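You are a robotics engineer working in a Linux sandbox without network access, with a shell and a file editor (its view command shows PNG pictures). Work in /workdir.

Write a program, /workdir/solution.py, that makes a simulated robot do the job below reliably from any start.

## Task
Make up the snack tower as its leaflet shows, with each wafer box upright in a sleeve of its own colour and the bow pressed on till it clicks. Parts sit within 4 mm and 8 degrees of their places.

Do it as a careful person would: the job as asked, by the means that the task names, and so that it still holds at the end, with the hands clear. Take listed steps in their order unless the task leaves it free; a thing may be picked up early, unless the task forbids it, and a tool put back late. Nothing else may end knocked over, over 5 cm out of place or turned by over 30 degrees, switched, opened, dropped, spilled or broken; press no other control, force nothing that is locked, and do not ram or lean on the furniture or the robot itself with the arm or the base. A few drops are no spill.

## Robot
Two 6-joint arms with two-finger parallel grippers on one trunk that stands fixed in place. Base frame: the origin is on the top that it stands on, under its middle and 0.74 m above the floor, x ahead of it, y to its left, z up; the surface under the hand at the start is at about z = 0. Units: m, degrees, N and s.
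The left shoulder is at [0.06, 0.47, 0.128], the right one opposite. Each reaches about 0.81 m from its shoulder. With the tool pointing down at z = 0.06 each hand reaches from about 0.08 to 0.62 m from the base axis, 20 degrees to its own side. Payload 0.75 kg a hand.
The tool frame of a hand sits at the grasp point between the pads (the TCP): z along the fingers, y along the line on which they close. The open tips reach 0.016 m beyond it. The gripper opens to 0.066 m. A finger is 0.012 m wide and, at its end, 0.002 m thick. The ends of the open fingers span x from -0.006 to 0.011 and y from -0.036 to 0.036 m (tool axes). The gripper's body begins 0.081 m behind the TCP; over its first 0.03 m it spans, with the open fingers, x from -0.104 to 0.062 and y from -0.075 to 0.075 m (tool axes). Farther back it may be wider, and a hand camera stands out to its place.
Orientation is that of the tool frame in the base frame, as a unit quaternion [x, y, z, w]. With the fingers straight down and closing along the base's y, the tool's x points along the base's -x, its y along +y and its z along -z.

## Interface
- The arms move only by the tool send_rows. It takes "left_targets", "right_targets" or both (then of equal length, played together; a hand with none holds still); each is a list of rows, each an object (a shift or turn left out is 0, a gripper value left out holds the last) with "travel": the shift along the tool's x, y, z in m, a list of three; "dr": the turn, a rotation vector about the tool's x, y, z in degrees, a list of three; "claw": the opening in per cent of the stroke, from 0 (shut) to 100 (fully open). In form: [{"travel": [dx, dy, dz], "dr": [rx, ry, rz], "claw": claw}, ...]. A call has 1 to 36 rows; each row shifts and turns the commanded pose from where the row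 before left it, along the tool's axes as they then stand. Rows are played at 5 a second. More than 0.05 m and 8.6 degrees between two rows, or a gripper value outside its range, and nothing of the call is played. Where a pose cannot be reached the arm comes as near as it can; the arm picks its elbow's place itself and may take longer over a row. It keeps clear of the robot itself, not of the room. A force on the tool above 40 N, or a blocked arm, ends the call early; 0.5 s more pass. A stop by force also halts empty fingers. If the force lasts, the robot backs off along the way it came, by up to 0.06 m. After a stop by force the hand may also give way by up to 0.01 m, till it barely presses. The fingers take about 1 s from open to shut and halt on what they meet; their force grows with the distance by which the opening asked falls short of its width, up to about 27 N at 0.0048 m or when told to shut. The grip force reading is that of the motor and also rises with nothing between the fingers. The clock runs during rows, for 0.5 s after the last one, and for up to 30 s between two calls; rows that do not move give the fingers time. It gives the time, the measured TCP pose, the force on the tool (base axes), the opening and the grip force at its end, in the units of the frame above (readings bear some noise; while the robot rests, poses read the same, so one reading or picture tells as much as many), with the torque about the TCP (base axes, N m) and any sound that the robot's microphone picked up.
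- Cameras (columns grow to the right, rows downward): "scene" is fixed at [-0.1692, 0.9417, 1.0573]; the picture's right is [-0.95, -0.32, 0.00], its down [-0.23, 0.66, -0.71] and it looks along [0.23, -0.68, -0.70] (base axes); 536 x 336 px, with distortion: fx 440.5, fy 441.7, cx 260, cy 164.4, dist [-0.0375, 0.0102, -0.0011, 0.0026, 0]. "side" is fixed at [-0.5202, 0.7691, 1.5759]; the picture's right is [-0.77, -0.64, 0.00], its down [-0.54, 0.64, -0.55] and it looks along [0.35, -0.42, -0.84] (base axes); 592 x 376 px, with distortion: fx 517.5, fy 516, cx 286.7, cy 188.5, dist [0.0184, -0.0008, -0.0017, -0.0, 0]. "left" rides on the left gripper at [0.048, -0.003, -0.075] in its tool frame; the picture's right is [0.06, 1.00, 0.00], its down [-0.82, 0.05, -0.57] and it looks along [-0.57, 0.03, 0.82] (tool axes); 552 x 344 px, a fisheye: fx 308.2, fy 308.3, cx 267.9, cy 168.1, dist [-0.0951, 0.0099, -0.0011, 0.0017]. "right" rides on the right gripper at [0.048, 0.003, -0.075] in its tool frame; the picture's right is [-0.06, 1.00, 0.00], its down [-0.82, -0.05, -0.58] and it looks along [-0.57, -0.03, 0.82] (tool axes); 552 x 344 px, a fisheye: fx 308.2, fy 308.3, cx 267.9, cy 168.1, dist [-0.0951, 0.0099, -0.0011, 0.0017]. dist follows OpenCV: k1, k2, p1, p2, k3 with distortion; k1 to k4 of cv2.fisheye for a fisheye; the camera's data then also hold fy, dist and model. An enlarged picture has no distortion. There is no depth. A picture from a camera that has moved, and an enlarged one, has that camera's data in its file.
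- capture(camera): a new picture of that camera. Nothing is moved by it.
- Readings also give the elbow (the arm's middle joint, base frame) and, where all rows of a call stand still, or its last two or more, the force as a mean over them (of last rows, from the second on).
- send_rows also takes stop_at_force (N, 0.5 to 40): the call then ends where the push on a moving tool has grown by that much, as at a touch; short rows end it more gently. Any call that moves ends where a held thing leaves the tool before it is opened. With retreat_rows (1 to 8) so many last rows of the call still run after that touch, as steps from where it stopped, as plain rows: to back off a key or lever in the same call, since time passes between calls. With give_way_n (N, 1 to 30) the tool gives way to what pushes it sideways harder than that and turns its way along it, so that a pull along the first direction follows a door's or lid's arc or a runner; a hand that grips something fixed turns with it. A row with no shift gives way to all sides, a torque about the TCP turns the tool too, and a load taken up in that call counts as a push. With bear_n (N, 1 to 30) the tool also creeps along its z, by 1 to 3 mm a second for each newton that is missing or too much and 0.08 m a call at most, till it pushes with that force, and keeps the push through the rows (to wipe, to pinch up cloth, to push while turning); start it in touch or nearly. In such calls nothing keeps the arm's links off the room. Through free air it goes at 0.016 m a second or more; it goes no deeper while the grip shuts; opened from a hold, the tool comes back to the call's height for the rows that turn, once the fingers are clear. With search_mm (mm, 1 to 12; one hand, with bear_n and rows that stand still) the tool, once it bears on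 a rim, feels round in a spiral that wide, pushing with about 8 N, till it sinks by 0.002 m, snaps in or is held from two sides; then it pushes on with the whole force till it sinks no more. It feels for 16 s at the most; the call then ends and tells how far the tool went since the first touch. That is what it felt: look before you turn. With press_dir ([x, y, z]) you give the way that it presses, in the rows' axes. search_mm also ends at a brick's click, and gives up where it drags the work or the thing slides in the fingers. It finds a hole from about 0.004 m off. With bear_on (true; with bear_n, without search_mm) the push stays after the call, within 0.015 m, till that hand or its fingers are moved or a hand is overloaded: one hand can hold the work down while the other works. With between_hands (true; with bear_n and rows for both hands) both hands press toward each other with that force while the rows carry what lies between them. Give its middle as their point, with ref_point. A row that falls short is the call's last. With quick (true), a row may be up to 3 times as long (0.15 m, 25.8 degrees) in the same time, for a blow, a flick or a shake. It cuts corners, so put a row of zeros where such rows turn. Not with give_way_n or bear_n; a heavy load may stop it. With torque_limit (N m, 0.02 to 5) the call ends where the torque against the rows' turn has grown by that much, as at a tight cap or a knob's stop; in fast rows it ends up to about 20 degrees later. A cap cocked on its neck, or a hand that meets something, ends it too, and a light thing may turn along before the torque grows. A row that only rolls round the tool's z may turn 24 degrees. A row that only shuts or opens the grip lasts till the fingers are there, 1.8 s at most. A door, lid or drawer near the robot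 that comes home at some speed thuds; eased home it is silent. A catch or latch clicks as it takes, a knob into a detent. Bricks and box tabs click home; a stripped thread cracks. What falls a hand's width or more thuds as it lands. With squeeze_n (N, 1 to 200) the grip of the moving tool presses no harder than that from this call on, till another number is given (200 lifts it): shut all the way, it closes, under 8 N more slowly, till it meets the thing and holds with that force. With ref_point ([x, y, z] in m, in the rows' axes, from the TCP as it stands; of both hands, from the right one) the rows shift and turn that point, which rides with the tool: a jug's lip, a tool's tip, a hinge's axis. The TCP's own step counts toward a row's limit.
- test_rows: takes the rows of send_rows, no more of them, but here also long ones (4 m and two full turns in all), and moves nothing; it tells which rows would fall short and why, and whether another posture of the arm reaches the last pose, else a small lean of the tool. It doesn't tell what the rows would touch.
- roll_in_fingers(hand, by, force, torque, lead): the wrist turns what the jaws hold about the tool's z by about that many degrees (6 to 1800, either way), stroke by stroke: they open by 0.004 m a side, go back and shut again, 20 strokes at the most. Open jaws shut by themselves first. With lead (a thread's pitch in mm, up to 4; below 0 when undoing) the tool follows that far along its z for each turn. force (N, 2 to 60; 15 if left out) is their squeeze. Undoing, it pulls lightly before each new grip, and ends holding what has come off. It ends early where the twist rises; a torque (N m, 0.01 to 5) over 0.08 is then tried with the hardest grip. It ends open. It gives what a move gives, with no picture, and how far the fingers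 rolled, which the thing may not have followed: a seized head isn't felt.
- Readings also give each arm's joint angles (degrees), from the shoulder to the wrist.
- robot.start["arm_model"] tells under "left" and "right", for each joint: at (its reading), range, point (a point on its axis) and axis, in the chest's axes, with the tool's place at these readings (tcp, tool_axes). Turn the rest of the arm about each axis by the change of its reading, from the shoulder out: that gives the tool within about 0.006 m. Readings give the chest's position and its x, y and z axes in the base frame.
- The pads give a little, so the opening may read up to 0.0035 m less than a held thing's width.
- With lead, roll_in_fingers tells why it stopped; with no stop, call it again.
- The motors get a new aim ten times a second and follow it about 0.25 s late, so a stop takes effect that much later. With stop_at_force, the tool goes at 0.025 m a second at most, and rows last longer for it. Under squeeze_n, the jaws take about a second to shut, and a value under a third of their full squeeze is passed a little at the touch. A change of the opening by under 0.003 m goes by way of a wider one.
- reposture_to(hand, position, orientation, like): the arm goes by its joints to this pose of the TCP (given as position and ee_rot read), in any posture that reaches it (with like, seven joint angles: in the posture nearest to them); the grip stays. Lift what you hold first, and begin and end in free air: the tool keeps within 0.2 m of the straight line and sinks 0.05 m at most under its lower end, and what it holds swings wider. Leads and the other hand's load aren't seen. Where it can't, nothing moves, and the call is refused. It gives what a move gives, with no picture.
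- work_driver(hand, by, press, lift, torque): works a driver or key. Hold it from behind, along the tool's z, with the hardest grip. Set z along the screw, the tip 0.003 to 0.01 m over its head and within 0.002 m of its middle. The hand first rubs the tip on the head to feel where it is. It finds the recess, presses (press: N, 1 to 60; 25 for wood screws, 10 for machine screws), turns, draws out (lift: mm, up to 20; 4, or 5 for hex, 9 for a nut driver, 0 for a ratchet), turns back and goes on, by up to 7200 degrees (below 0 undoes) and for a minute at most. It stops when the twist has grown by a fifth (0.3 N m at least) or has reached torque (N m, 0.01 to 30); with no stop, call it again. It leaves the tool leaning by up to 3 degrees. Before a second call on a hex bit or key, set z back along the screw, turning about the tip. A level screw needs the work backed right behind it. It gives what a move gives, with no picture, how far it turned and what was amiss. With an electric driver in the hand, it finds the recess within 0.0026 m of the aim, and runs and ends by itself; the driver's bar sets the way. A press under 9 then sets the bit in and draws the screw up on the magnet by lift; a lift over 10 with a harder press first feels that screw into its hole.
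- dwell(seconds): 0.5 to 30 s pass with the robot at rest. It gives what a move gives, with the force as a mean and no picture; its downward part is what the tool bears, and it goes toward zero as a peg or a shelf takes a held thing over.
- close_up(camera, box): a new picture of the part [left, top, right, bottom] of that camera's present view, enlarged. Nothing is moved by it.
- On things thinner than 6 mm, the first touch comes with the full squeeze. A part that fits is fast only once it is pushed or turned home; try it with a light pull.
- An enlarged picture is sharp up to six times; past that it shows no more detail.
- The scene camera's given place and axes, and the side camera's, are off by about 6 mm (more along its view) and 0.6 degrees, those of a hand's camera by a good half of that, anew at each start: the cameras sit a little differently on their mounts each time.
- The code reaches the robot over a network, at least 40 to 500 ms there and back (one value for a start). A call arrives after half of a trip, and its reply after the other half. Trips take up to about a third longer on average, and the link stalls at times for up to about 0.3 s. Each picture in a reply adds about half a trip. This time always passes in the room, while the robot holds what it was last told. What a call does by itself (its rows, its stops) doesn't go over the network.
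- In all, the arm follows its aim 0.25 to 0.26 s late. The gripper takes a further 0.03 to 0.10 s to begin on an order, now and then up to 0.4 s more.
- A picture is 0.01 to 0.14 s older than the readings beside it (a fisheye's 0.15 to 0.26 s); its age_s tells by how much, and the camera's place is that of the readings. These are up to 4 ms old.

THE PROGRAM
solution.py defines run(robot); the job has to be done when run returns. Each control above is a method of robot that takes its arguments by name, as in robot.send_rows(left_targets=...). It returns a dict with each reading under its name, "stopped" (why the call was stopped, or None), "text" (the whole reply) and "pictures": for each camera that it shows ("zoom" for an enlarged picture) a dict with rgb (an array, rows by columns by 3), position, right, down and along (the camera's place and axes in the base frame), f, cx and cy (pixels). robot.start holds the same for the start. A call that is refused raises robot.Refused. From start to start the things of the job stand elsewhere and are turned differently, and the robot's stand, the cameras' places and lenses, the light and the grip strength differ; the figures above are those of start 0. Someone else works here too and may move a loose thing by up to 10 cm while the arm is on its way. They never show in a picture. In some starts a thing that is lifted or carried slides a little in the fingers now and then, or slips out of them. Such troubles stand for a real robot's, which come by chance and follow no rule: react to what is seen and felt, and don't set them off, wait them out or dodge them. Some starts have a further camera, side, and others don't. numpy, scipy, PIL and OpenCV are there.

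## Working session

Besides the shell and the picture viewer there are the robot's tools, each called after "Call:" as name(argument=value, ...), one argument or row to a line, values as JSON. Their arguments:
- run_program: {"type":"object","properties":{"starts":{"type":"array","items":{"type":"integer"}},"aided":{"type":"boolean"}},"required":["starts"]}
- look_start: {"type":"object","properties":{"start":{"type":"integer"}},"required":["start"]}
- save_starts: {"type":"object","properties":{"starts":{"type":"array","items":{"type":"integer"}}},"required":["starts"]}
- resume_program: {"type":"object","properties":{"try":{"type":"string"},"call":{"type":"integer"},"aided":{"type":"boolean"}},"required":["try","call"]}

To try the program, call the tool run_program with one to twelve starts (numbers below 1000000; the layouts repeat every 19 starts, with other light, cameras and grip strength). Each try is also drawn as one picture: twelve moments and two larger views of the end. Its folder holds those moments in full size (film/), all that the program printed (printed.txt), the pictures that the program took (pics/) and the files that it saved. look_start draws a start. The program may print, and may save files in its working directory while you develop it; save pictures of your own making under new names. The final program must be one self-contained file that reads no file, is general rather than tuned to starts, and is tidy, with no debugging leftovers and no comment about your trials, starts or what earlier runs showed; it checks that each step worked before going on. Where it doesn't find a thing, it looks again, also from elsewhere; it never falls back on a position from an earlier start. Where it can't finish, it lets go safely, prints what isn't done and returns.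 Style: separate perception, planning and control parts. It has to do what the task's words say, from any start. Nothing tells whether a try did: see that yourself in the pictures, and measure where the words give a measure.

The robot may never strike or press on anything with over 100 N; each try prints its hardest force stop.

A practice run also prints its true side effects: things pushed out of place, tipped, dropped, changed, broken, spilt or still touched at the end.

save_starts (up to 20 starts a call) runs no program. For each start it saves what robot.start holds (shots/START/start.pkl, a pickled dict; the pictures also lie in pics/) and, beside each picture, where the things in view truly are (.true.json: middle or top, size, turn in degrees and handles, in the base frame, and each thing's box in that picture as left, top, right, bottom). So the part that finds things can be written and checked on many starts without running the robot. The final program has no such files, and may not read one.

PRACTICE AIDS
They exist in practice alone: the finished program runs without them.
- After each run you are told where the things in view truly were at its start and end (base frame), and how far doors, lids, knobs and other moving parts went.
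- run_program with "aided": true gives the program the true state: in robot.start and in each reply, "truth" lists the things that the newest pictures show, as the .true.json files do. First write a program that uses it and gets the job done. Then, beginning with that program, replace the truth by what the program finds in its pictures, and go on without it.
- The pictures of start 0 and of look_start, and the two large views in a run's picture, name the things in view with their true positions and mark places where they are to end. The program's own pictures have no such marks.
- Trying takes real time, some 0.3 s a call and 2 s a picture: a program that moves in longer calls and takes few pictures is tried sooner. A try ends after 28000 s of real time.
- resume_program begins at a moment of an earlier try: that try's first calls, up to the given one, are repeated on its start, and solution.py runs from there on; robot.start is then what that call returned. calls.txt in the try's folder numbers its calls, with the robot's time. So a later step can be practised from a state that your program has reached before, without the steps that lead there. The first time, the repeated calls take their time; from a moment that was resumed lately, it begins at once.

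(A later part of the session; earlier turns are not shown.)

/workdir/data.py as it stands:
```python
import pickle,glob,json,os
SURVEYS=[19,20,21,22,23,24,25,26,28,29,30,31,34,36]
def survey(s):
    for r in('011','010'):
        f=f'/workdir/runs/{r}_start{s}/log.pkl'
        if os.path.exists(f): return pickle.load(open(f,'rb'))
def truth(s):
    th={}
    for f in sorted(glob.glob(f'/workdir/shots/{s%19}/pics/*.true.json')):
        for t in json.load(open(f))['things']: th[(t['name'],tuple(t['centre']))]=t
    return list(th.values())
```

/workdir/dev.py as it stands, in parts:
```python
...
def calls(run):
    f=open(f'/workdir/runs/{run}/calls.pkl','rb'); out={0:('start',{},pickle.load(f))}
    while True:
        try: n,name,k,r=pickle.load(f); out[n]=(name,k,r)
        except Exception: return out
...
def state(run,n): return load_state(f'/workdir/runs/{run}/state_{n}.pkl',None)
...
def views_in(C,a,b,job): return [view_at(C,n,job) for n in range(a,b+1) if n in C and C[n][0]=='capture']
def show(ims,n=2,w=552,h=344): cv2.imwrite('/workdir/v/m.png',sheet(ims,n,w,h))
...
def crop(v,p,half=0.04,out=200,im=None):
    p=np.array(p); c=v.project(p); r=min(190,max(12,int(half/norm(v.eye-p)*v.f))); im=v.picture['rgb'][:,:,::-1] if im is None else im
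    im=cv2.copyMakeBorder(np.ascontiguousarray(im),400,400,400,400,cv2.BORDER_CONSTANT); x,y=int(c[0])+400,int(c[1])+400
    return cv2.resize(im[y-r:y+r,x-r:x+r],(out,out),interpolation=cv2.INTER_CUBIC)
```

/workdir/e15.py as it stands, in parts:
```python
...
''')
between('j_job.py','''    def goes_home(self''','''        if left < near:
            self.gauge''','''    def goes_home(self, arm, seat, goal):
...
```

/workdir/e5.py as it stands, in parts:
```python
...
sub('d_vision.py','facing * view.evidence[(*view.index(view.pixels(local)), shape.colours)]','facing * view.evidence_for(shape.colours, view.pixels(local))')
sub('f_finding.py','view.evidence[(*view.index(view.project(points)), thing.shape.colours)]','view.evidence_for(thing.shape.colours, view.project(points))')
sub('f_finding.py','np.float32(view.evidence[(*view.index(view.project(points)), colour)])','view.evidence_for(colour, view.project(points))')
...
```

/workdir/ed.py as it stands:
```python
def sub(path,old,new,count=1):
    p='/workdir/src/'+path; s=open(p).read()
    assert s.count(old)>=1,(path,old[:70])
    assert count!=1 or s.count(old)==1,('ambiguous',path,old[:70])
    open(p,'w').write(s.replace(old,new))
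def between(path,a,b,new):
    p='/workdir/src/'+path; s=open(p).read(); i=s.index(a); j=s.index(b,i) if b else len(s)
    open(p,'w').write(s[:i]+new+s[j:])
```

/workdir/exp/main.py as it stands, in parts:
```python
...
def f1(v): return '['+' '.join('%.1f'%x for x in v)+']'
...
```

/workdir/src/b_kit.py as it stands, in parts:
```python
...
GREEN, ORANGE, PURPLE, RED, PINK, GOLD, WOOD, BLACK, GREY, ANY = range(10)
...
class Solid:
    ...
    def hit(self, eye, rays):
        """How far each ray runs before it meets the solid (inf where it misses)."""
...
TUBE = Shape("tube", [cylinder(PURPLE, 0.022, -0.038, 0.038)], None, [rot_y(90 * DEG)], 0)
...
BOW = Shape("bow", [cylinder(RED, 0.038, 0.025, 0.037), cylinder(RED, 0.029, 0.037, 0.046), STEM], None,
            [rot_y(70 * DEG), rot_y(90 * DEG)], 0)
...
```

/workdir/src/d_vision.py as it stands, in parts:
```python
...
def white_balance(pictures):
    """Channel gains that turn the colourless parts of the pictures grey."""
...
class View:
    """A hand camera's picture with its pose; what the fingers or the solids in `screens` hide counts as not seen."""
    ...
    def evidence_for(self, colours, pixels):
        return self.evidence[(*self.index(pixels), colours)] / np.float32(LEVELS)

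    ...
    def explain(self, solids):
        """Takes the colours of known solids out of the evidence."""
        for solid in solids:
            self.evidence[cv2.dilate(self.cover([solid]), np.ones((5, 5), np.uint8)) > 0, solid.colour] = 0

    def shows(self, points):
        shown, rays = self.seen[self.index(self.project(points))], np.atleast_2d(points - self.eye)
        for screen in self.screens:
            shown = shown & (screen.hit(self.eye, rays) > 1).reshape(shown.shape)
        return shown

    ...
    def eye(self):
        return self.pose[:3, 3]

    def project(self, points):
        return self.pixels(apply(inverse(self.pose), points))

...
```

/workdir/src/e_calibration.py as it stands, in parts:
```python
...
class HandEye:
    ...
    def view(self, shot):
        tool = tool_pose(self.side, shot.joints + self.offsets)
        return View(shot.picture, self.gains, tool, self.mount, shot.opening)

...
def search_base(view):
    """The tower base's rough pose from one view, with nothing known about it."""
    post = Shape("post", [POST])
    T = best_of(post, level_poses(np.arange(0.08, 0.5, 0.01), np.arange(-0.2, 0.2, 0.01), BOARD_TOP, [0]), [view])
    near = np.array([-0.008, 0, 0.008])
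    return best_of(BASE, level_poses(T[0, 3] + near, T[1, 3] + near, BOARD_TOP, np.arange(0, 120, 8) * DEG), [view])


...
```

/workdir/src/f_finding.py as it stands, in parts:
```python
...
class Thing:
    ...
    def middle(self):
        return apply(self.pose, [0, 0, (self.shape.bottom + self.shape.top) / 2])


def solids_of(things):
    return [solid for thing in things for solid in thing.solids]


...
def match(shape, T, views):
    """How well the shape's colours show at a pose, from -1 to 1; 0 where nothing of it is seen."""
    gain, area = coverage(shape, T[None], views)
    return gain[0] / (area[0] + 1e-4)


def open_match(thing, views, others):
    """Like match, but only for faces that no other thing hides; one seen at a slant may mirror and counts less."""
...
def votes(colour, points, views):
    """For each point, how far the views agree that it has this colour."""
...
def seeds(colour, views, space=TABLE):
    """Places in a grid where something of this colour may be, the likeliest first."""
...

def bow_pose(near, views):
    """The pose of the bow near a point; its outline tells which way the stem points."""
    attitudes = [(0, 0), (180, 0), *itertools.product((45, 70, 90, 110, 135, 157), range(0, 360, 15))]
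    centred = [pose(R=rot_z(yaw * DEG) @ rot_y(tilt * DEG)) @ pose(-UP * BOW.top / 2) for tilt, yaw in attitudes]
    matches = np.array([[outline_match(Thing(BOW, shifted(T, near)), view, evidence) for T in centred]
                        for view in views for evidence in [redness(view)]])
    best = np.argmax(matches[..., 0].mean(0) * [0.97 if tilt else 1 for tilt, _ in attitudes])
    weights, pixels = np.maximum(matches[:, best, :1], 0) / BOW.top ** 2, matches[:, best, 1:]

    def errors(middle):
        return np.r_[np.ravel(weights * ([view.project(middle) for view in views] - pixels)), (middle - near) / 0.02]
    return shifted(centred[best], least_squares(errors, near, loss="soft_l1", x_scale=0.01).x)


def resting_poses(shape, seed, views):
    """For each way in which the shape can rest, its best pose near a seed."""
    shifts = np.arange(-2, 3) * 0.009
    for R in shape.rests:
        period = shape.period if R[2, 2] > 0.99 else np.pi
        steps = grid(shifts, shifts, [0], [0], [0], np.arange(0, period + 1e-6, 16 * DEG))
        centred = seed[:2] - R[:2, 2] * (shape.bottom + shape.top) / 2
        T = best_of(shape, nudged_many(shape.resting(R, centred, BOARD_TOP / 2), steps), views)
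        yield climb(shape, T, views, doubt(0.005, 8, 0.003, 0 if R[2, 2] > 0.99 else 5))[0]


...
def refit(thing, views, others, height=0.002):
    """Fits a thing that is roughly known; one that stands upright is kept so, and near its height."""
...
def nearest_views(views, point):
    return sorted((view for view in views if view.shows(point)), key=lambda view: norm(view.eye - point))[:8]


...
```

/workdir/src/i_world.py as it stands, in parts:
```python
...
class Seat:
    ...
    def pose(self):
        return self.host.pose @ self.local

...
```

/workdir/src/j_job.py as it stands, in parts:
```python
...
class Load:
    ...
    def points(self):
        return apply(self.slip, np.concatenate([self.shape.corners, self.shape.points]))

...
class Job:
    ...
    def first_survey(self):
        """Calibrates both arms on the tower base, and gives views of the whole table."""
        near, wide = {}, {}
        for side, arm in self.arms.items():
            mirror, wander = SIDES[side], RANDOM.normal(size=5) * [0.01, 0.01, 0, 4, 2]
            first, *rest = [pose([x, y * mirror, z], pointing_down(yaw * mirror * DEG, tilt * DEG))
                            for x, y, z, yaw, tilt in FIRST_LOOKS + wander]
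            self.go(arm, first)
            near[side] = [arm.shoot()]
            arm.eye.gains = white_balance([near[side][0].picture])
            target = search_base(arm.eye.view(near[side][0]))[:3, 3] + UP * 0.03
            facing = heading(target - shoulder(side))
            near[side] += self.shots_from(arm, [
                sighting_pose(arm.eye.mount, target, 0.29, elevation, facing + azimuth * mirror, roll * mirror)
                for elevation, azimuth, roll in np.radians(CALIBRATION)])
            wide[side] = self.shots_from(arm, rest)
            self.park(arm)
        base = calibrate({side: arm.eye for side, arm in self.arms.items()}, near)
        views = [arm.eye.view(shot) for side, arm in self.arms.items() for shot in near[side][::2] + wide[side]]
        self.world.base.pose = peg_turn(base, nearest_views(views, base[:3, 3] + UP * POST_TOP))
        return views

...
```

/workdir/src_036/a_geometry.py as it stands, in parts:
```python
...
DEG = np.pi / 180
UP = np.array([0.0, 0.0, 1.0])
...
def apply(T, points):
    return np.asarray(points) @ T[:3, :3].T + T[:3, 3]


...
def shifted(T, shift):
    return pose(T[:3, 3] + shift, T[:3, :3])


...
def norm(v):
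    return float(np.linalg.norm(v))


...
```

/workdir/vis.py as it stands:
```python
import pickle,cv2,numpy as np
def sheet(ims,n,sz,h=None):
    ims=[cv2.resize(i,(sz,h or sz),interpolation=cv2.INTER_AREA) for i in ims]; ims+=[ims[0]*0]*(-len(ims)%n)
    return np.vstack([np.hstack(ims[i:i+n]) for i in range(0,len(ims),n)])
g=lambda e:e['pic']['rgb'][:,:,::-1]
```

```bash
cd /workdir; cat src/g_planning.py
```

```text
# ======================================================================
# Planning: clearances, routes, viewpoints and grasps
# ======================================================================

PAD = np.array([0.004, 0.0, 0.006])
SIGHT_LINE = rot_y(-18 * DEG)
LONGEST_REACH = 0.59
TOUCHING = -0.005
DRAWN_IN = np.radians([0, -42, 105, 0, 114, 0])
# How much longer the ways by a waypoint count for each one of them that is found blocked.
DETOUR = 0.03
# How far the hand keeps from the robot's mast on its way.
BERTH = 0.1


class Room:
    """The solids that an arm has to keep clear of, besides the table."""

    def __init__(self, solids):
        self.solids = solids + ROBOT_STAND
        self.low, self.high = np.array([(s.corners.min(0), s.corners.max(0)) for s in self.solids]).transpose(1, 0, 2)

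    def gap(self, points, margins, enough=0.03):
        """The least room that the points have beyond their margins; more than `enough` is not told apart."""
        reach = (margins + enough)[:, None]
        least = min(enough, (points[:, 2] - margins).min())
        inside = np.all((points + reach > self.low[:, None]) & (points - reach < self.high[:, None]), axis=2)
        for index in np.flatnonzero(inside.any(1)):
            near = inside[index]
            least = min(least, (self.solids[index].distance(points[near]) - margins[near]).min())
        return least

    def clearance(self, side, q, opening, load=None):
        """The room round an arm at the joints q; load holds points of a held thing in the tool's axes."""
        elbow, wrist, R = arm_points(side, q)
        tool = pose(wrist + R[:, 2] * HAND, R)
        fingers, hand = apply(tool, finger_points(opening)), apply(tool, HAND_POINTS)
        groups = [(fingers, 0.001), (hand, 0.008), (np.linspace(wrist, (elbow + wrist) / 2, 5), 0.04)]
        if load is not None:
            groups.append((apply(tool, load), 0.001))
        gap = self.gap(*joined([(points, np.full(len(points), margin)) for points, margin in groups]))
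        return min(gap, foot_gap(side, fingers), foot_gap(side, hand) + 0.004)

    def admits(self, side, tool, opening):
        q = joints_for(side, tool)
        return q[2] > LOWEST[2] - 6 * DEG and self.clearance(side, q, opening) > TOUCHING

    def in_sight(self, eye, points):
        """Which of the points nothing hides from the eye."""
        return cast(self.solids, eye, unit(points - eye))[0] > np.linalg.norm(points - eye, axis=1) - 0.002


def resting_place(side):
    return pose([0.25, 0.45 * SIDES[side], 0.3], pointing_down())


def strain(q):
    """A cost for joint angles near their limits; infinite beyond them."""
    if not within_limits(q):
        return np.inf
    return float(np.sum(np.maximum(0, 1 - np.minimum(q - LOWEST, HIGHEST - q) / (25 * DEG)) ** 2))


def raised(side, T, height):
    """The pose lifted to at least this height, and drawn toward the shoulder as far as that needs."""
    T = shifted(T, UP * max(0, height - T[2, 3]))
    wrist = T[:3, 3] - T[:3, 2] * HAND - shoulder(side)
    reach = np.sqrt(max(0.01, LONGEST_REACH ** 2 - wrist[2] ** 2))
    return shifted(T, np.r_[wrist[:2] * min(0, reach / norm(wrist[:2]) - 1), 0])


def straight(side, A, B, length=0.02):
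    """Joint angles along the straight line from one pose to another."""
    step = step_between(A, B)
    count = int(np.ceil(max(norm(step[:3]) / length, norm(step[3:]) / (4 * DEG), 1)))
    return [joints_for(side, nudged(A, step * share)) for share in np.arange(1, count + 1) / count]


def joint_steps(side, a, b, length=0.04, turn=7 * DEG):
    """Even steps from joints a to joints b, each short enough for one row."""
    probes = [tool_pose(side, q) for q in np.linspace(a, b, 7)]
    steps = [step_between(A, B) for A, B in zip(probes, probes[1:])]
    count = max(np.abs(b - a).max() / (1.5 * turn), *(6 * max(norm(s[:3]) / length, norm(s[3:]) / turn) for s in steps))
    return list(np.linspace(a, b, int(count) + 2)[1:])


def waypoints(side, ends):
    """Joint angles that a path may go by: above and near its ends, and drawn in toward the shoulder."""
    tools, rest = [tool_pose(side, end) for end in ends], joints_for(side, resting_place(side))
    stops = [joints_for(side, raised(side, T, T[2, 3] + rise)) for T in tools for rise in np.arange(0.03, 0.26, 0.04)]
    for end in ends:
        stops += [end + RANDOM.normal([0, -0.25, 0, 0, 0, 0], 0.2) * size for size in np.linspace(0.3, 1.3, 30)]
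        stops += [end + (rest - end) * RANDOM.uniform(0, 1, 6) for _ in range(15)]
        stops += [end + (DRAWN_IN - end) * share * [0, 1, 1, roll, 1, 0] for share in (0.4, 0.7, 1) for roll in (0, 1)]
    return [stop for stop in stops + [rest] if within_limits(stop)]


def mast_gap(tool):
    return np.linalg.norm(apply(tool, [*HAND_POINTS, PAD])[:, :2], axis=1).min()


def routes(side, q, goal, room, opening, load=None):
    """Paths to a tool pose that keep their distance and cross the table high up; the shortest first."""
    ends = np.array([q, joints_for(side, goal)])
    places = [tool_pose(side, end)[:2, 3] for end in ends]
    needs = [min(0.008, room.clearance(side, end, opening, load) - 0.002) for end in ends]
    berth = min(BERTH, *(mast_gap(tool_pose(side, end)) - 0.01 for end in ends))
    if needs[1] < TOUCHING - 0.002:
        return

    def safe(joints):
        tool = tool_pose(side, joints)
        need = min(0.02, *(least + 0.2 * norm(tool[:2, 3] - place) for least, place in zip(needs, places)))
        return mast_gap(tool) > berth and room.clearance(side, joints, opening, load) > need

    nodes = np.array([*ends, *filter(safe, waypoints(side, ends))])
    poses = np.array([tool_pose(side, node) for node in nodes])
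    lowest = np.array([apply(T, finger_points(opening) if load is None else load)[:, 2].min() for T in poses])
    low = np.clip((0.13 - np.minimum.outer(lowest, lowest)) / 0.04, 0, 1)
    cost = (cdist(poses[:, :3, 3], poses[:, :3, 3]) + 0.1 * cdist(nodes, nodes) + 0.02
            + 5 * low * cdist(poses[:, :2, 3], poses[:, :2, 3]))
    checked = {}
    for _ in range(400):
        after, chain = dijkstra(cost, indices=1, return_predecessors=True)[1], [0]
        while chain[-1] > -1 and chain[-1] != 1:
            chain.append(after[chain[-1]])
        if chain[-1] < 0:
            return
        legs = list(zip(chain, chain[1:]))
        for a, b in legs:
            if (a, b) not in checked:
                checked[a, b] = all(map(safe, RANDOM.permutation(joint_steps(side, nodes[a], nodes[b], 0.015))))
            if not checked[a, b]:
                cost[a, b] = cost[b, a] = np.inf
                cost[[a, b]] += DETOUR
                break
        else:
            yield [step for a, b in legs for step in joint_steps(side, nodes[a], nodes[b])]
            cost[chain[:-1], chain[1:]] = cost[chain[1:], chain[:-1]] = np.inf


def sighting_pose(mount, target, distance, elevation, azimuth, roll):
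    """The tool pose at which the camera sees the target just above the fingertips, looking along azimuth."""
    R = pointing_down(azimuth, elevation - 90 * DEG) @ rot_z(roll)
    return pose(target - R[:, 2] * distance - R @ SIGHT_LINE.T @ mount[:3, 3], R @ SIGHT_LINE.T)


def viewpoints(camera, q, groups, room, distances, elevations, avoid):
    """Tool poses that aim the camera at the first group of points and show all groups, the best first.

    They look from another side than the eyes in `avoid`.
    """
    side, target, points, options = camera.side, groups[0].mean(0), np.concatenate(groups), []
    cuts = np.cumsum([len(group) for group in groups])[:-1]
    for distance, elevation, azimuth in grid(distances, np.radians(elevations), np.arange(0, 360, 22.5) * DEG):
        toward = rot_z(azimuth) @ rot_y(elevation)[:, 0]
        poses = [sighting_pose(camera.mount, target, distance, elevation, azimuth, roll)
                 for roll in np.arange(0, 360, 45) * DEG]
        poses = [(T, joints) for T in poses for joints in [joints_for(side, T)] if within_limits(joints)]
        in_sight = room.in_sight(target - toward * distance, points) if poses else None
        nearness = max([unit(target - eye) @ toward for eye in avoid], default=0)
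        for T, joints in poses:
            showing = np.split(in_sight & camera.view_from(T).shows(points), cuts)
            shown = np.prod([group.mean() + 0.01 for group in showing])
            effort = strain(joints) + 0.4 * np.abs(joints - q).max() + 0.5 * abs(joints[3])
            options.append((effort - 3 * np.log(shown) + 6 * max(0, nearness - 0.5) + 10 * distance, T, joints))
    options.sort(key=lambda option: option[0])
    return (T for _, T, joints in options if room.clearance(side, joints, STROKE) > 0.022)


def gauging_poses(camera, seating, height, shape, slip, host, solids):
    """Tool poses high over a seat, the best first: they show the host, and the held part against other colours."""
    def merit(T):
        edges = held_edges(shape, solids)(camera.view_from(T), T @ slip)[0]
        shown = camera.view_from(T).shows(apply(host.pose, host.shape.points)).mean()
        return len(edges) + 30 * shown - 60 * norm((T - seating)[:2, 3])

    shifts = grid([-0.04, 0, 0.04], [-0.04, 0, 0.04], [0])
    return sorted((raised(camera.side, shifted(seating, shift), height) for shift in shifts), key=merit, reverse=True)


def outlook(camera, q, points, need, room):
    """A tool pose from which the camera shows the points that need it most, and how well it shows each."""
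    side, options = camera.side, []
    chance = need * (np.linalg.norm(points - shoulder(side), axis=1) < 0.65)
    for target in RANDOM.choice(points, 250, p=chance / chance.sum()):
        angles = RANDOM.uniform([50 * DEG, -np.pi, -np.pi], [85 * DEG, np.pi, np.pi])
        T = sighting_pose(camera.mount, target, RANDOM.uniform(0.27, 0.38), *angles)
        joints = joints_for(side, T)
        if within_limits(joints):
            distance = np.linalg.norm(points - apply(T, camera.mount[:3, 3]), axis=1)
            shown = camera.view_from(T).shows(points) * np.minimum(1, 0.36 / distance) ** 3
            options.append((need @ shown / (3 + strain(joints) + 0.3 * np.abs(joints - q).max()), T, joints, shown))
    for _, T, joints, shown in sorted(options, key=lambda option: -option[0]):
        if room.clearance(side, joints, STROKE) > 0.02:
            return T, shown
    return None, np.zeros(len(points))


@dataclass(eq=False)
class Grip:
    """A way to hold a part: the tool's pose in the part's axes, and the width between the pads (0 for a push)."""

    tool: np.ndarray
    width: float
    cost: float
    play: float = 0.016

    @property
    def opening(self):
        return min(STROKE, self.width + self.play)

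    @property
    def release(self):
        return self.width + 0.008


def grips(width, spin, heights, leans, cost=0.0, shyness=(0,)):
    """Grips across the part's axis; a shy one stays that far short, so that the fingertips clear the table."""
    found = []
    for height, lean, shy in grid(heights, np.radians(leans), shyness):
        R = pointing_down(spin * DEG, lean)
        awkward = min(lean ** 2, 0.7 + 10 * abs(height))
        found.append(Grip(pose(UP * height - R @ (PAD + UP * shy), R), width, cost + awkward + 100 * shy))
    return found


def cramped(choice, offsets):
    """The same grips with barely open fingers and off the part's middle, for parts that stand in a tight place."""
    return [Grip(grip.tool @ pose([offset, 0, 0]), grip.width, grip.cost + 2, 0.009)
            for grip in choice for offset in offsets]


def pushes(shape):
    """Places for the fingertips behind either end of a lying part, with the back of a finger toward it."""
    return [Grip(pose(UP * height - R @ [0.0045, 0, 0.013], R), 0.0, 0.0)
            for height, spin, flip in grid([shape.bottom - 0.026, shape.top + 0.026], range(0, 180, 10), [90, -90])
            for R in [rot_z(spin * DEG) @ rot_x(flip * DEG)]]


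@dataclass
class Grips:
    """The grips with which a part is fitted to the tower, stood up from lying, laid elsewhere, and pushed."""

    fitting: list
    standing: list = ()
    laying: list = ()
    pushing: list = ()


STEEP, SQUARE, SHY = (-65, -55, -45, 45, 55, 65), (-120, -90, -65, 65, 90, 120), (0, 0.003, 0.006)
ALONG = np.array([-1, -0.5, 0, 0.5, 1])
BOX_GRIPS = Grips(grips(0.016, 90, [0.0345], [-4, 4, 11]) + grips(0.044, 0, [0.0345], [-14, -7, 0, 8, 16], 0.3),
                  grips(0.016, 90, [0.03, 0.015], STEEP) + grips(0.044, 0, [0.03, 0.015], STEEP, 0, SHY)
                  + cramped(grips(0.016, 90, [0.041], [-25, -10, 10, 25]), (-0.015, 0.015))
                  + cramped(grips(0.044, 0, [0.041], [-25, -10, 10, 25]), (-0.003, 0.003)),
                  grips(0.016, 90, 0.032 * ALONG, SQUARE) + grips(0.044, 0, 0.032 * ALONG, SQUARE, 0, SHY),
                  pushes(GREEN_BOX))
GRIPS = {
    GREEN_BOX: BOX_GRIPS,
    ORANGE_BOX: BOX_GRIPS,
    TUBE: Grips(grips(0.022, 0, [0.027], [-9, 0], 0, (0, 0.004)) + grips(0.022, 0, [0.027], [-17, 7], 0.25, (0, 0.004)),
                grips(0.022, 0, [0.022, 0.01], STEEP, 0, SHY)
                + cramped(grips(0.022, 0, [0.031], [-30, -15, 15, 30]), [0]),
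                grips(0.022, 0, 0.024 * ALONG, SQUARE, 0, SHY), pushes(TUBE)),
    TIER: Grips(grips(0.0278, 0, [0.048], [-27, -18, -9, 0, 9, 18, 27])),
    BOW: Grips(grips(0.04, 0, [0.03], [-24, -16, -8, 0, 8, 16, 24]),
               grips(0.04, 0, [0.03], [-45, -35, 35, 45]),
               grips(0.04, 0, [0.03], [-140, -130, -120, -90, -65, 65, 90, 120, 130, 140])),
}


@dataclass
class Move:
    """One arm takes a thing, which it regards as standing at `start`, and puts it at `goal`."""

    side: str
    thing: Thing
    grip: Grip
    start: np.ndarray
    goal: np.ndarray
    cost: float

    def bar(self):
        """Keeps this arm and grip out of further plans for the thing."""
        self.thing.barred |= {(self.side, self.grip)}


def turns(shape, T):
    """The poses in which the shape looks the same as at T, with its upper end kept."""
    if not shape.period and abs(T[2, 2]) < 0.9:
        T = T @ pose(R=rot_z(heading(T[2, :2])))
    return [T @ pose(R=rot_z(angle)) for angle in np.arange(0, 2 * np.pi - 1e-6, shape.period or 15 * DEG)]


def best_hold(side, grip, poses, room, opening, rises, least):
    """Of these poses of a part, the one at which the arm has it easiest in this grip; with the cost.

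    The arm must also reach the pose raised by each of `rises`, and have `least` room at the first.
    """
    options = []
    for T in poses:
        tool = T @ grip.tool
        if abs(tool[2, 1]) < 0.4 and tool[2, 2] < -0.3:
            joints = [joints_for(side, shifted(tool, UP * rise)) for rise in rises]
            cost = max(map(strain, joints)) + 1.5 * (1 + tool[2, 2]) + 8 * tool[2, 1] ** 2 + 0.2 * abs(joints[0][3])
            options.append((cost, T, joints[0]))
    best = np.inf, None
    for cost, T, joints in sorted(options, key=lambda option: option[0]):
        if cost >= best[0]:
            break
        gap = room.clearance(side, joints, opening)
        if gap > least and cost + 2 * np.exp(-gap / 0.005) < best[0]:
            best = cost + 2 * np.exp(-gap / 0.005), T
    return best


def pick_options(thing, choice, room, least):
    """All moves that get hold of the thing with one of the chosen grips; their goals are still open."""
    poses, moves = turns(thing.shape, thing.pose), []
    for side, grip in itertools.product(SIDES, choice):
        cost, start = best_hold(side, grip, poses, room, grip.opening, (0, 0.04), least)
        if start is not None and (side, grip) not in thing.barred:
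            moves.append(Move(side, thing, grip, start, None, cost + grip.cost))
    return sorted(moves, key=lambda move: move.cost)


def completed(picks, goals, room, rises, least):
    """The cheapest way to end one of the picks at one of the goal poses, or None."""
    best, known = None, {}
    for pick in picks:
        if best and pick.cost >= best.cost:
            break
        key = pick.side, pick.grip
        if key not in known:
            poses = [T for goal in goals for T in turns(pick.thing.shape, goal)]
            known[key] = best_hold(pick.side, pick.grip, poses, room, pick.grip.release, rises, least)
        cost, T = known[key]
        if T is not None and (best is None or pick.cost + cost < best.cost):
            best = replace(pick, goal=T, cost=pick.cost + cost)
    return best


def passable(move, others):
    """Whether the arm finds a way to carry the thing past the others and the other arm at rest."""
    idle = next(side for side in SIDES if side != move.side)
    room = Room(solids_of(others) + arm_solids(idle, joints_for(idle, resting_place(idle)), STROKE))
    start, goal = (shifted(T @ move.grip.tool, UP * 0.03) for T in (move.start, move.goal))
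    load = apply(inverse(move.grip.tool), np.concatenate([move.thing.shape.corners, move.thing.shape.points]))
    return any(routes(move.side, joints_for(move.side, start), goal, room, move.grip.width, load))


def plan_fitting(thing, seats, rises, things, least):
    """The best move that takes a thing straight to one of the seats, or None."""
    room = Room(solids_of(things))
    return completed(pick_options(thing, GRIPS[thing.shape].fitting, room, least), seats, room, rises, least)


def good_spots(thing, room, ground, radius, sides, reach):
    """Some roomy spots near the thing that lie within `reach` of one of the shoulders; the best first."""
    spots = ground[ground[:, 3] > radius, :3]
    free = distance_from(room.solids, spots + UP * 0.06)
    far = np.min([np.linalg.norm(spots - shoulder(side), axis=1) for side in sides], axis=0)
    cost = np.linalg.norm(spots - thing.middle, axis=1) + 5 * np.maximum(0, far - reach) + 6 * np.maximum(0, 0.1 - free)
    chosen = []
    for index in np.argsort(cost):
        apart = all(norm(spots[index] - other) > 0.05 for other in chosen)
        if len(chosen) < 8 and apart and free[index] > max(0.05, radius + 0.01):
            chosen.append(spots[index])
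    return chosen


def plan_standing(thing, seats, rises, things, ground, least):
    """A move that stands the thing on a spot from which it can then be fitted, or failing that on any spot."""
    others = [other for other in things if other is not thing]
    room, shape, fallback = Room(solids_of(others)), thing.shape, None
    picks = pick_options(thing, [*GRIPS[shape].fitting, *GRIPS[shape].standing], Room(solids_of(things)), least)
    fittings = {side: [Move(side, thing, grip, None, None, 0) for grip in GRIPS[shape].fitting] for side in SIDES}
    onward = [side for side in SIDES if completed(fittings[side], seats, room, rises, least)]
    if not picks or not onward:
        return None
    for spot in (good_spots(thing, room, ground, 0.03, onward, 0.5)
                 + good_spots(thing, room, ground, 0.03, [picks[0].side], 0.42)):
        goals = [shape.resting(rot_z(yaw), spot[:2], spot[2]) for yaw in np.arange(0, shape.period or 0.1, 22.5 * DEG)]
        move = completed(picks, goals, room, (0, 0.03), 0.008)
        if move and passable(move, others):
            stood = Thing(shape, move.goal)
            if plan_fitting(stood, seats, rises, others + [stood], least):
                return move
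            fallback = fallback or move
    return fallback if thing.lying else None


def easy_to_stand(thing, things, least):
    """Whether an arm has room and ease to grip a lying thing for standing it up."""
    picks = pick_options(thing, GRIPS[thing.shape].standing, Room(solids_of(things)), least)
    return bool(picks) and picks[0].cost < 3.5


def plan_laying(thing, things, ground, least):
    """A move that lays a lying thing where there is room to stand it up, its upper end away from the shoulder."""
    others = [other for other in things if other is not thing]
    room, shape = Room(solids_of(others)), thing.shape
    picks = pick_options(thing, GRIPS[shape].laying, Room(solids_of(things)), least)
    for spot in good_spots(thing, room, ground, 0.052, [picks[0].side], 0.42) if picks else []:
        away = heading(spot - shoulder(picks[0].side))
        goals = [shape.resting(rot_z(away - heading(R[:, 2]) + turn) @ R, spot[:2], spot[2])
                 for R in shape.rests[1:] for turn in np.radians([-90, -60, -30, 0, 30, 60, 90])]
        move = completed(picks, goals, room, (0.001, 0.03), 0)
        laid = move and Thing(shape, move.goal)
        if laid and easy_to_stand(laid, others + [laid], least) and passable(move, others):
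            return move
    return None


def plan_pushing(thing, things, ground, least):
    """A push that slides a lying thing along its length to where the fingers can get round it, or None."""
    others = [other for other in things if other is not thing]
    room, shape, choice = Room(solids_of(others)), thing.shape, GRIPS[thing.shape]
    for push in pick_options(thing, choice.pushing, Room(solids_of(things)), least)[:12]:
        along = -np.sign(push.grip.tool[2, 3]) * unit(push.start[:3, 2] * [1, 1, 0])
        for length in (0.04, 0.06, 0.08, 0.1):
            pushed = Thing(shape, shifted(push.start, along * length))
            points = apply(pushed.pose, np.concatenate([shape.corners, shape.points])) + UP * 0.004
            blocked = room.gap(points, np.zeros(len(points))) < 0 or cdist([pushed.middle], ground[:, :3]).min() > 0.075
            _, reached = best_hold(push.side, push.grip, [pushed.pose], room, push.grip.opening, (0, 0.03), least)
            if blocked or reached is None:
                break
            if len(pick_options(pushed, choice.standing + choice.laying, Room(solids_of(others + [pushed])), 0)) > 7:
                return replace(push, goal=pushed.pose)
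    return None


def plan_readying(thing, seats, rises, things, ground, least):
    """A move after which a thing that cannot be fitted as it is will be nearer to that, or None."""
    standing = plan_standing(thing, seats, rises, things, ground, least)
    if not thing.lying or (standing and easy_to_stand(thing, things, least)):
        return standing
    return plan_laying(thing, things, ground, least) or standing or plan_pushing(thing, things, ground, least)


def cheapest(moves):
    return min(filter(None, moves), key=lambda move: move.cost, default=None)


def places_to_set_down(side, thing, grip, origin, things, ground):
    """Poses on the ground for a thing that is in the fingers: where it stood, and then nearby."""
    room, shape = Room(solids_of(things)), thing.shape
    choices = [turns(shape, origin)]
    for R in shape.rests:
        radius = np.linalg.norm((shape.corners @ R.T)[:, :2], axis=1).max() + 0.003
        choices += [[T for yaw in np.arange(0, 360, 22.5) * DEG
                     for T in turns(shape, shape.resting(rot_z(yaw) @ R, spot[:2], spot[2]))]
                    for spot in good_spots(thing, room, ground, radius, [side], 0.42)]
    places = (best_hold(side, grip, poses, room, grip.release, (0.001, 0.03), -0.002)[1] for poses in choices)
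    return (place for place in places if place is not None)
```

```bash
cd /workdir; cp -r src src_037; cat t_bow5.py; cat t_bow3.py | head -50; ls runs | tail -40; df -h . | tail -1; free -g | head -2; nproc
```

```text
exec(open('/workdir/dev.py').read())
def mk(e):
    v=View.__new__(View); v.picture,(v.lab,v.seen),v.tool,v.pose,ev=e; v.f=v.picture['f']; v.screens=[]; return v
TL=(0,25,45,70,90,110,135,157,180)
ATT=[(0,0),(180,0)]+[(t,y) for t in TL[1:-1] for y in range(0,360,15)]
D=[(r,n,p,tr[1],es) for r,n,p,tr,es in pickle.load(open('bow_037.pkl','rb')) if norm(p-tr[0])<.02]
D+=[(r,n,p,0 if r!='036_start146' or n<800 else 180 if n<1000 else 55,es) for r,n,p,es in pickle.load(open('bow_035.pkl','rb'))]
ims=[]
for run,n,p,tl,es in D:
    vs=[mk(e) for e in es]; evs=[redness(v) for v in vs]
    opts=[Thing(BOW,pose(p,rot_z(y*DEG)@rot_y(t*DEG))@pose(-UP*.023)) for t,y in ATT]
    M=np.array([[outline_match(o,v,e) for v,e in zip(vs,evs)] for o in opts]); S=M[...,0].mean(1); b=S.argmax(); top=S[b]*1e6; S=S/S[b]*100
    print(run[2:],n,len(vs),'true %3.0f got %3d'%(tl,ATT[b][0]),'%4.0f'%top,' '.join('%3.0f'%(max(s for s,a in zip(S,ATT) if a[0]==t)) for t in TL))
    if run=='037_start23' and n==235:
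        for k,v in enumerate(vs):
            m=v.cover(opts[b].solids); sh=M[b,k,1:]-v.project(p); m=np.roll(m,(round(sh[1]),round(sh[0])),(0,1))
            e=np.repeat((evs[k]*127+128).astype(np.uint8)[...,None],3,2); cv2.drawContours(e,cv2.findContours(m,0,1)[0],-1,(0,0,255))
            ims+=[crop(v,p,.045,250),crop(v,p,.045,250,e)]
show(ims,4,250,250)
exec(open('/workdir/dev.py').read())
def mk(e):
    v=View.__new__(View); v.picture,(v.lab,v.seen),v.tool,v.pose,ev=e; v.f=v.picture['f']; v.screens=[]; return v
for run,n,p,es in pickle.load(open(sys.argv[1],'rb')):
    vs=[mk(e) for e in es]; s=''; t=time.time()
    for d in ([0,0,0],[.005,-.005,-.012],[-.005,.005,.014]):
        T=bow_pose(p+d,nearest_views(vs,p+d)); s+=' | %3.0f %s'%(np.arccos(T[2,2].clip(-1,1))/DEG,f1(Thing(BOW,T).middle*1e3))
    print(run,n,f1(p*1e3),s,'%.1f'%(time.time()-t))
030_start125
030_start127
030_start128
030_start130
030_start131
030_start132
031_start133
031_start134
031_start136
031_start142
031_start143
031_start144
031_start145
031_start146
031_start149
031_start150
032_start136
033_start136
034_start136
035_start146
035_start153
035_start155
035_start159
035_start160
035_start162
035_start163
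035_start165
035_start166
035_start168
036_start146
036_start165
036_start184
037_start146
037_start19
037_start21
037_start23
037_start24
037_start28
037_start31
037_start54
/dev/vda        252G  5.2G   77G   7% /
               total        used        free      shared  buff/cache   available
Mem:               3           0           2           0           1           3
2
```

```bash
cd /workdir; export OMP_NUM_THREADS=1 OPENBLAS_NUM_THREADS=1
python3 t_bow3.py bow_037.pkl > a.txt &
python3 t_bow3.py bow_035.pkl > a2.txt; wait
python3 - <<'E'
from ed import *
between('f_finding.py','''    best = np.argmax(matches[..., 0].mean(0)''','''def resting_poses''','''    order = np.argsort(-matches[..., 0].mean(0) * [0.97 if tilt else 1 for tilt, _ in attitudes])
    weights, pixels = np.maximum(matches[..., :1], 0) / BOW.top ** 2, matches[..., 1:]
    poses = [shifted(centred[k], triangulated(near, views, pixels[:, k], weights[:, k])) for k in order[:12]]
    return next((T for T in poses if apply(T, BOW.corners)[:, 2].min() > -0.008), poses[0])


''')
sub('f_finding.py','''def bow_pose(near, views):
    """The pose of the bow near a point; its outline tells which way the stem points."""''','''def triangulated(near, views, pixels, weights):
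    """The point near a guess that the views show at these pixels."""
    def errors(point):
        return np.r_[np.ravel(weights * ([view.project(point) for view in views] - pixels)), (point - near) / 0.02]
    return least_squares(errors, near, loss="soft_l1", x_scale=0.01).x


def bow_pose(near, views):
    """The pose of the bow near a point and above the table; its outline tells which way the stem points."""''')
sub('j_job.py','''        near, wide = {}, {}
''','''        near, wide, target = {}, {}, None
''')
sub('j_job.py','''            arm.eye.gains = white_balance([near[side][0].picture])
            target = search_base(arm.eye.view(near[side][0]))[:3, 3] + UP * 0.03
''','''            if target is None:
                arm.eye.gains = white_balance([near[side][0].picture])
                target = search_base(arm.eye.view(near[side][0]))[:3, 3] + UP * 0.03
''')
E
cat ed.py; sed -n '/^def triangulated/,/^def resting_poses/p' src/f_finding.py
```

```text
def sub(path,old,new,count=1):
    p='/workdir/src/'+path; s=open(p).read()
    assert s.count(old)>=1,(path,old[:70])
    assert count!=1 or s.count(old)==1,('ambiguous',path,old[:70])
    open(p,'w').write(s.replace(old,new))
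def between(path,a,b,new):
    p='/workdir/src/'+path; s=open(p).read(); i=s.index(a); j=s.index(b,i) if b else len(s)
    open(p,'w').write(s[:i]+new+s[j:])
def triangulated(near, views, pixels, weights):
    """The point near a guess that the views show at these pixels."""
    def errors(point):
        return np.r_[np.ravel(weights * ([view.project(point) for view in views] - pixels)), (point - near) / 0.02]
    return least_squares(errors, near, loss="soft_l1", x_scale=0.01).x


def bow_pose(near, views):
    """The pose of the bow near a point and above the table; its outline tells which way the stem points."""
    attitudes = [(0, 0), (180, 0), *itertools.product((45, 70, 90, 110, 135, 157), range(0, 360, 15))]
    centred = [pose(R=rot_z(yaw * DEG) @ rot_y(tilt * DEG)) @ pose(-UP * BOW.top / 2) for tilt, yaw in attitudes]
    matches = np.array([[outline_match(Thing(BOW, shifted(T, near)), view, evidence) for T in centred]
                        for view in views for evidence in [redness(view)]])
    order = np.argsort(-matches[..., 0].mean(0) * [0.97 if tilt else 1 for tilt, _ in attitudes])
    weights, pixels = np.maximum(matches[..., :1], 0) / BOW.top ** 2, matches[..., 1:]
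    poses = [shifted(centred[k], triangulated(near, views, pixels[:, k], weights[:, k])) for k in order[:12]]
    return next((T for T in poses if apply(T, BOW.corners)[:, 2].min() > -0.008), poses[0])


def resting_poses(shape, seed, views):Traceback (most recent call last):
  File "/workdir/t_bow3.py", line 4, in <module>
    for run,n,p,es in pickle.load(open(sys.argv[1],'rb')):
        ^^^^^^^^^^
ValueError: too many values to unpack (expected 4)
```

```bash
cd /workdir; export OMP_NUM_THREADS=1 OPENBLAS_NUM_THREADS=1
cat > t_bow7.py <<'E'
exec(open('/workdir/dev.py').read())
def mk(e):
    v=View.__new__(View); v.picture,(v.lab,v.seen),v.tool,v.pose,ev=e; v.f=v.picture['f']; v.screens=[]; return v
D=[(r,n,p,tr[1],es) for r,n,p,tr,es in pickle.load(open('bow_037.pkl','rb')) if norm(p-tr[0])<.02]
D+=[(r,n,p,0 if r!='036_start146' or n<800 else 180 if n<1000 else 55,es) for r,n,p,es in pickle.load(open('bow_035.pkl','rb'))]
for run,n,p,tl,es in D:
    vs=[mk(e) for e in es]; s=''; t=time.time()
    for d in ([0,0,0],[.005,-.005,-.012],[-.005,.005,.014]):
        T=bow_pose(p+d,nearest_views(vs,p+d)); s+=' | %3.0f z%.0f low%.0f'%(np.arccos(T[2,2].clip(-1,1))/DEG,Thing(BOW,T).middle[2]*1e3,apply(T,BOW.corners)[:,2].min()*1e3)
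    print(run,n,'true %3.0f'%tl,s,'%.1f'%(time.time()-t))
E
python3 t_bow7.py > a.txt & python3 t_stock.py 037 > b.txt; wait; cat a.txt b.txt
```

```text
037_start146 102 true   0  |   0 z24 low1 |   0 z24 low1 |   0 z25 low2 2.6
037_start146 238 true 149  | 157 z37 low10 | 157 z38 low11 | 157 z38 low11 2.0
037_start146 245 true 149  | 157 z39 low12 | 157 z39 low12 | 135 z39 low13 1.1
037_start146 276 true 108  | 110 z26 low3 | 110 z26 low3 | 110 z27 low4 1.1
037_start146 317 true  73  |  70 z22 low4 |  70 z21 low3 |  45 z18 low-6 1.1
037_start19 96 true   0  |   0 z31 low8 |   0 z30 low7 |   0 z29 low6 2.7
037_start19 230 true 135  | 135 z32 low6 | 135 z32 low6 | 135 z33 low6 2.0
037_start19 237 true 135  | 135 z30 low4 | 135 z30 low4 | 135 z31 low5 1.1
037_start19 272 true  70  |  70 z18 low0 |  70 z18 low0 |  70 z19 low1 1.1
037_start21 102 true   0  |   0 z22 low-1 |   0 z22 low-1 |   0 z21 low-2 2.4
037_start21 234 true   0  |   0 z18 low-5 |   0 z18 low-5 |   0 z19 low-4 1.8
037_start23 90 true   0  |   0 z30 low7 |   0 z31 low8 |   0 z30 low7 2.6
037_start23 228 true 158  | 157 z36 low9 | 157 z35 low8 | 157 z37 low10 2.6
037_start23 235 true 158  | 157 z34 low7 |   0 z27 low4 | 157 z34 low8 1.1
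037_start23 417 true 180  | 180 z26 low3 |   0 z16 low-7 | 180 z26 low3 2.4
037_start23 424 true 180  | 180 z25 low2 | 180 z25 low2 | 180 z24 low1 1.1
037_start23 456 true  71  |  70 z15 low-3 |  70 z16 low-2 |  70 z14 low-4 1.1
037_start24 102 true   0  |   0 z23 low-0 |   0 z22 low-1 |   0 z23 low-0 2.6
037_start24 241 true   0  |   0 z33 low10 |   0 z31 low8 |   0 z34 low11 2.5
037_start28 96 true   0  |   0 z31 low8 |   0 z31 low8 |   0 z29 low6 2.4
037_start28 230 true   0  |   0 z33 low10 |   0 z33 low10 |   0 z31 low8 1.2
037_start31 93 true   0  |   0 z22 low-1 |   0 z23 low0 |   0 z23 low-0 2.5
037_start31 230 true  71  |  70 z19 low1 |  70 z19 low1 |  45 z23 low-1 2.3
037_start31 284 true  71  |  70 z18 low0 |  70 z17 low-1 |  70 z20 low2 1.4
037_start31 342 true  71  |  70 z18 low0 |  70 z18 low-0 |  90 z19 low-0 2.5
037_start31 349 true  71  |  70 z20 low2 |  70 z18 low1 |  70 z20 low2 1.1
037_start54 96 true   0  |   0 z31 low8 |   0 z31 low8 |   0 z29 low6 2.7
037_start54 230 true   0  |   0 z202 low179 |   0 z202 low179 |   0 z203 low180 1.1
035_start146 102 true   0  |   0 z25 low2 |   0 z25 low2 |   0 z26 low3 2.5
035_start153 98 true   0  |   0 z31 low8 |   0 z31 low8 |   0 z30 low7 2.7
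035_start155 102 true   0  |   0 z27 low4 |   0 z28 low5 |   0 z28 low5 2.8
035_start159 96 true   0  |   0 z31 low8 |   0 z31 low8 |   0 z31 low8 2.9
035_start160 96 true   0  |   0 z31 low8 |   0 z30 low7 |   0 z30 low7 2.7
035_start160 417 true   0  |   0 z31 low8 |   0 z31 low8 |   0 z31 low8 2.6
035_start162 102 true   0  |   0 z32 low9 |   0 z31 low8 |   0 z31 low8 2.6
035_start162 446 true   0  |   0 z33 low10 |   0 z34 low11 |   0 z34 low11 2.6
035_start163 96 true   0  |   0 z30 low7 |   0 z30 low7 |   0 z30 low7 2.7
035_start165 102 true   0  |   0 z25 low2 |   0 z25 low2 |   0 z26 low3 2.5
035_start166 99 true   0  |   0 z20 low-3 |   0 z22 low-1 |   0 z20 low-3 2.3
035_start168 174 true   0  |   0 z31 low8 |   0 z31 low8 |   0 z29 low6 2.8
035_start168 528 true   0  |   0 z31 low8 |   0 z31 low8 |   0 z30 low7 2.4
036_start146 102 true   0  |   0 z25 low2 |   0 z25 low2 |   0 z26 low3 2.5
036_start146 505 true   0  |   0 z27 low4 |   0 z27 low4 |   0 z28 low5 1.2
036_start146 559 true   0  |   0 z22 low-1 |   0 z21 low-2 |   0 z22 low-1 1.6
036_start146 730 true   0  |   0 z23 low0 |   0 z23 low0 |   0 z23 low0 1.0
036_start146 819 true 180  | 180 z31 low8 | 180 z31 low8 | 180 z31 low8 1.5
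036_start146 873 true 180  | 180 z26 low3 |   0 z17 low-6 | 180 z28 low5 2.3
036_start146 986 true 180  | 180 z27 low4 | 180 z26 low3 | 180 z29 low6 1.4
036_start146 1102 true  55  |  45 z24 low0 |  45 z22 low-1 |  45 z24 low-0 1.2
036_start165 102 true   0  |   0 z25 low2 |   0 z24 low1 |   0 z25 low2 2.6
036_start184 102 true   0  |   0 z23 low0 |   0 z25 low2 |   0 z25 low2 2.7
037_start146 102 22 7s log missing [0, 0, 0, 0, 0] now [0, 0, 0, 0, 0] lost [] new []
037_start146 238 18 6s log missing [0, 0, 0, 0, 0] now [0, 0, 0, 0, 0] lost [] new []
037_start19 96 20 7s log missing [0, 0, 0, 0, 0] now [0, 0, 0, 0, 0] lost [] new []
037_start19 230 18 5s log missing [0, 0, 0, 0, 0] now [0, 0, 0, 0, 0] lost [] new []
037_start21 102 22 7s log missing [0, 0, 0, 0, 0] now [0, 0, 0, 0, 0] lost [] new []
037_start21 234 18 6s log missing [0, 0, 0, 0, 0] now [0, 0, 0, 0, 0] lost [] new []
037_start23 90 24 8s log missing [0, 0, 0, 0, 0] now [0, 0, 0, 0, 0] lost [] new []
037_start23 228 18 6s log missing [0, 0, 0, 0, 0] now [0, 0, 0, 0, 0] lost [] new []
037_start23 417 18 7s log missing [0, 0, 0, 0, 0] now [0, 0, 1, 0, 0] lost ['tu[420.5 -64.6 47.0]', 'bo[91.5 176.0 23.2]L'] new ['bo[91.8 175.1 10.9]']
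037_start24 102 22 7s log missing [0, 0, 0, 0, 0] now [0, 0, 0, 0, 0] lost [] new []
037_start24 241 18 6s log missing [0, 0, 0, 0, 0] now [0, 0, 0, 0, 0] lost [] new []
037_start28 96 20 7s log missing [0, 0, 0, 0, 0] now [0, 0, 0, 0, 0] lost [] new []
037_start28 230 18 6s log missing [0, 0, 0, 0, 0] now [0, 0, 0, 0, 0] lost [] new []
037_start31 93 19 7s log missing [0, 0, 0, 0, 0] now [0, 0, 0, 0, 0] lost [] new []
037_start31 230 18 6s log missing [0, 0, 0, 0, 1] now [0, 0, 0, 0, 0] lost [] new ['bo[0.8 102.7 18.9]L']
037_start31 284 18 6s log missing [0, 0, 0, 0, 1] now [0, 0, 0, 0, 0] lost [] new ['bo[-1.3 105.5 18.5]L']
037_start31 342 18 7s log missing [0, 0, 0, 0, 0] now [0, 0, 0, 0, 0] lost [] new []
037_start54 96 20 8s log missing [0, 0, 0, 0, 0] now [0, 0, 0, 0, 0] lost [] new []
037_start54 230 18 6s log missing [0, 0, 0, 0, 0] now [0, 0, 0, 0, 0] lost [] new []
```

```bash
cd /workdir; export OMP_NUM_THREADS=1 OPENBLAS_NUM_THREADS=1
sed -i 's/\[:, 2\].min() > -0.008), poses\[0\])/[:, 2].min() > -0.006), poses[0])/' src/f_finding.py
cat > t_x.py <<'E'
exec(open('/workdir/dev.py').read())
run='037_start23'; C=calls(run); n=417; job=state(run,417); w=job.world
vs=views_in(C,n-55,n,job); p=np.array([.4205,-.0646,.047])
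for v in vs:
    a=v.shows(p); v.screens=w.screens
    print(a,[bool(s.hit(v.eye,np.atleast_2d(p-v.eye))>1) for s in w.screens],'%.2f'%v.evidence_for(PURPLE,v.project(p)),'%.2f'%norm(v.eye-p))
print(votes(PURPLE,np.array([p]),vs)); print(seeds(PURPLE,vs)[:8]*1e3)
E
python3 t_x.py; python3 t_stock.py 031 > a.txt & python3 t_stock.py 030 037_start23 > b.txt; wait; cat a.txt b.txt
```

```text
False [True, True, True, True] 0.00 0.65
False [True, True, True, True] 0.00 0.56
True [True, True, True, True] 1.00 0.33
False [True, True, True, True] 0.00 0.47
True [True, True, True, True] -0.40 0.61
True [True, True, True, True] -0.40 0.49
True [True, True, True, True] 1.00 0.34
True [True, True, True, True] 1.00 0.61
False [True, True, True, True] 0.00 0.66
False [True, True, True, True] 0.00 0.55
False [True, True, True, True] 0.00 0.47
True [True, True, True, True] -0.40 0.37
True [True, True, True, True] 0.99 0.42
False [True, True, True, True] 0.00 0.52
False [True, True, True, True] 0.00 0.41
True [True, True, True, True] -0.40 0.46
True [True, True, True, True] -0.44 0.48
True [True, True, True, True] 0.98 0.32
[0.37]
[[ 124. -360.   40.]
 [  76. -272.   40.]
 [  76. -176.   40.]
 [  28. -264.   12.]
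 [ 420.  -64.   12.]
 [ 508. -128.   40.]]
037_start23 90 24 8s log missing [0, 0, 0, 0, 0] now [0, 0, 0, 0, 0] lost [] new []
037_start23 228 18 5s log missing [0, 0, 0, 0, 0] now [0, 0, 0, 0, 0] lost [] new []
037_start23 417 18 7s log missing [0, 0, 0, 0, 0] now [0, 0, 1, 0, 0] lost ['tu[420.5 -64.6 47.0]'] new []
```

```bash
cd /workdir; export OMP_NUM_THREADS=1 OPENBLAS_NUM_THREADS=1
cat >> t_x.py <<'E'
for v in vs: v.explain(solids_of(w.tower))
known=[t for t in w.things if norm(t.middle-p)>.01]
seed=np.array([.42,-.064,.012]); V=nearest_views(vs,seed)
for T in resting_poses(TUBE,seed,V):
    f=refit(Thing(TUBE,T),V,known); print(f1(f.pose[:3,3]*1e3),f.pose[2,2],f.quality,f.samples,match(TUBE,f.pose,V),open_match(Thing(TUBE,f.pose),V,known))
show([crop(v,p,.08,250) for v in V],4,250,250)
E
python3 t_x.py | tail -2; ls runs/031_start133 runs/035_start153
```

```text
[420.4 -64.6 45.9] 0.9999745291179803 0.6198632758652464 181 0.26529673725693137 0.7781170516253068
[414.1 -49.7 23.8] -0.26733861720979607 0.21705552028449168 194 -0.37819487842432065 -0.12594583154314795
runs/031_start133:
calls.txt
film.png
log.txt
printed.txt
solution.py
state_104.pkl
state_138.pkl
state_173.pkl
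state_232.pkl
state_265.pkl
state_306.pkl
state_327.pkl
state_349.pkl
state_385.pkl
state_428.pkl
state_464.pkl
state_498.pkl
state_536.pkl
state_578.pkl
state_63.pkl

runs/035_start153:
calls.pkl
calls.txt
film
film.png
log.txt
pics
printed.txt
solution.py
state_144.pkl
state_217.pkl
state_258.pkl
state_282.pkl
state_309.pkl
state_333.pkl
state_379.pkl
state_405.pkl
state_443.pkl
state_468.pkl
state_517.pkl
state_544.pkl
state_585.pkl
state_630.pkl
state_674.pkl
state_712.pkl
state_751.pkl
state_793.pkl
state_98.pkl
```

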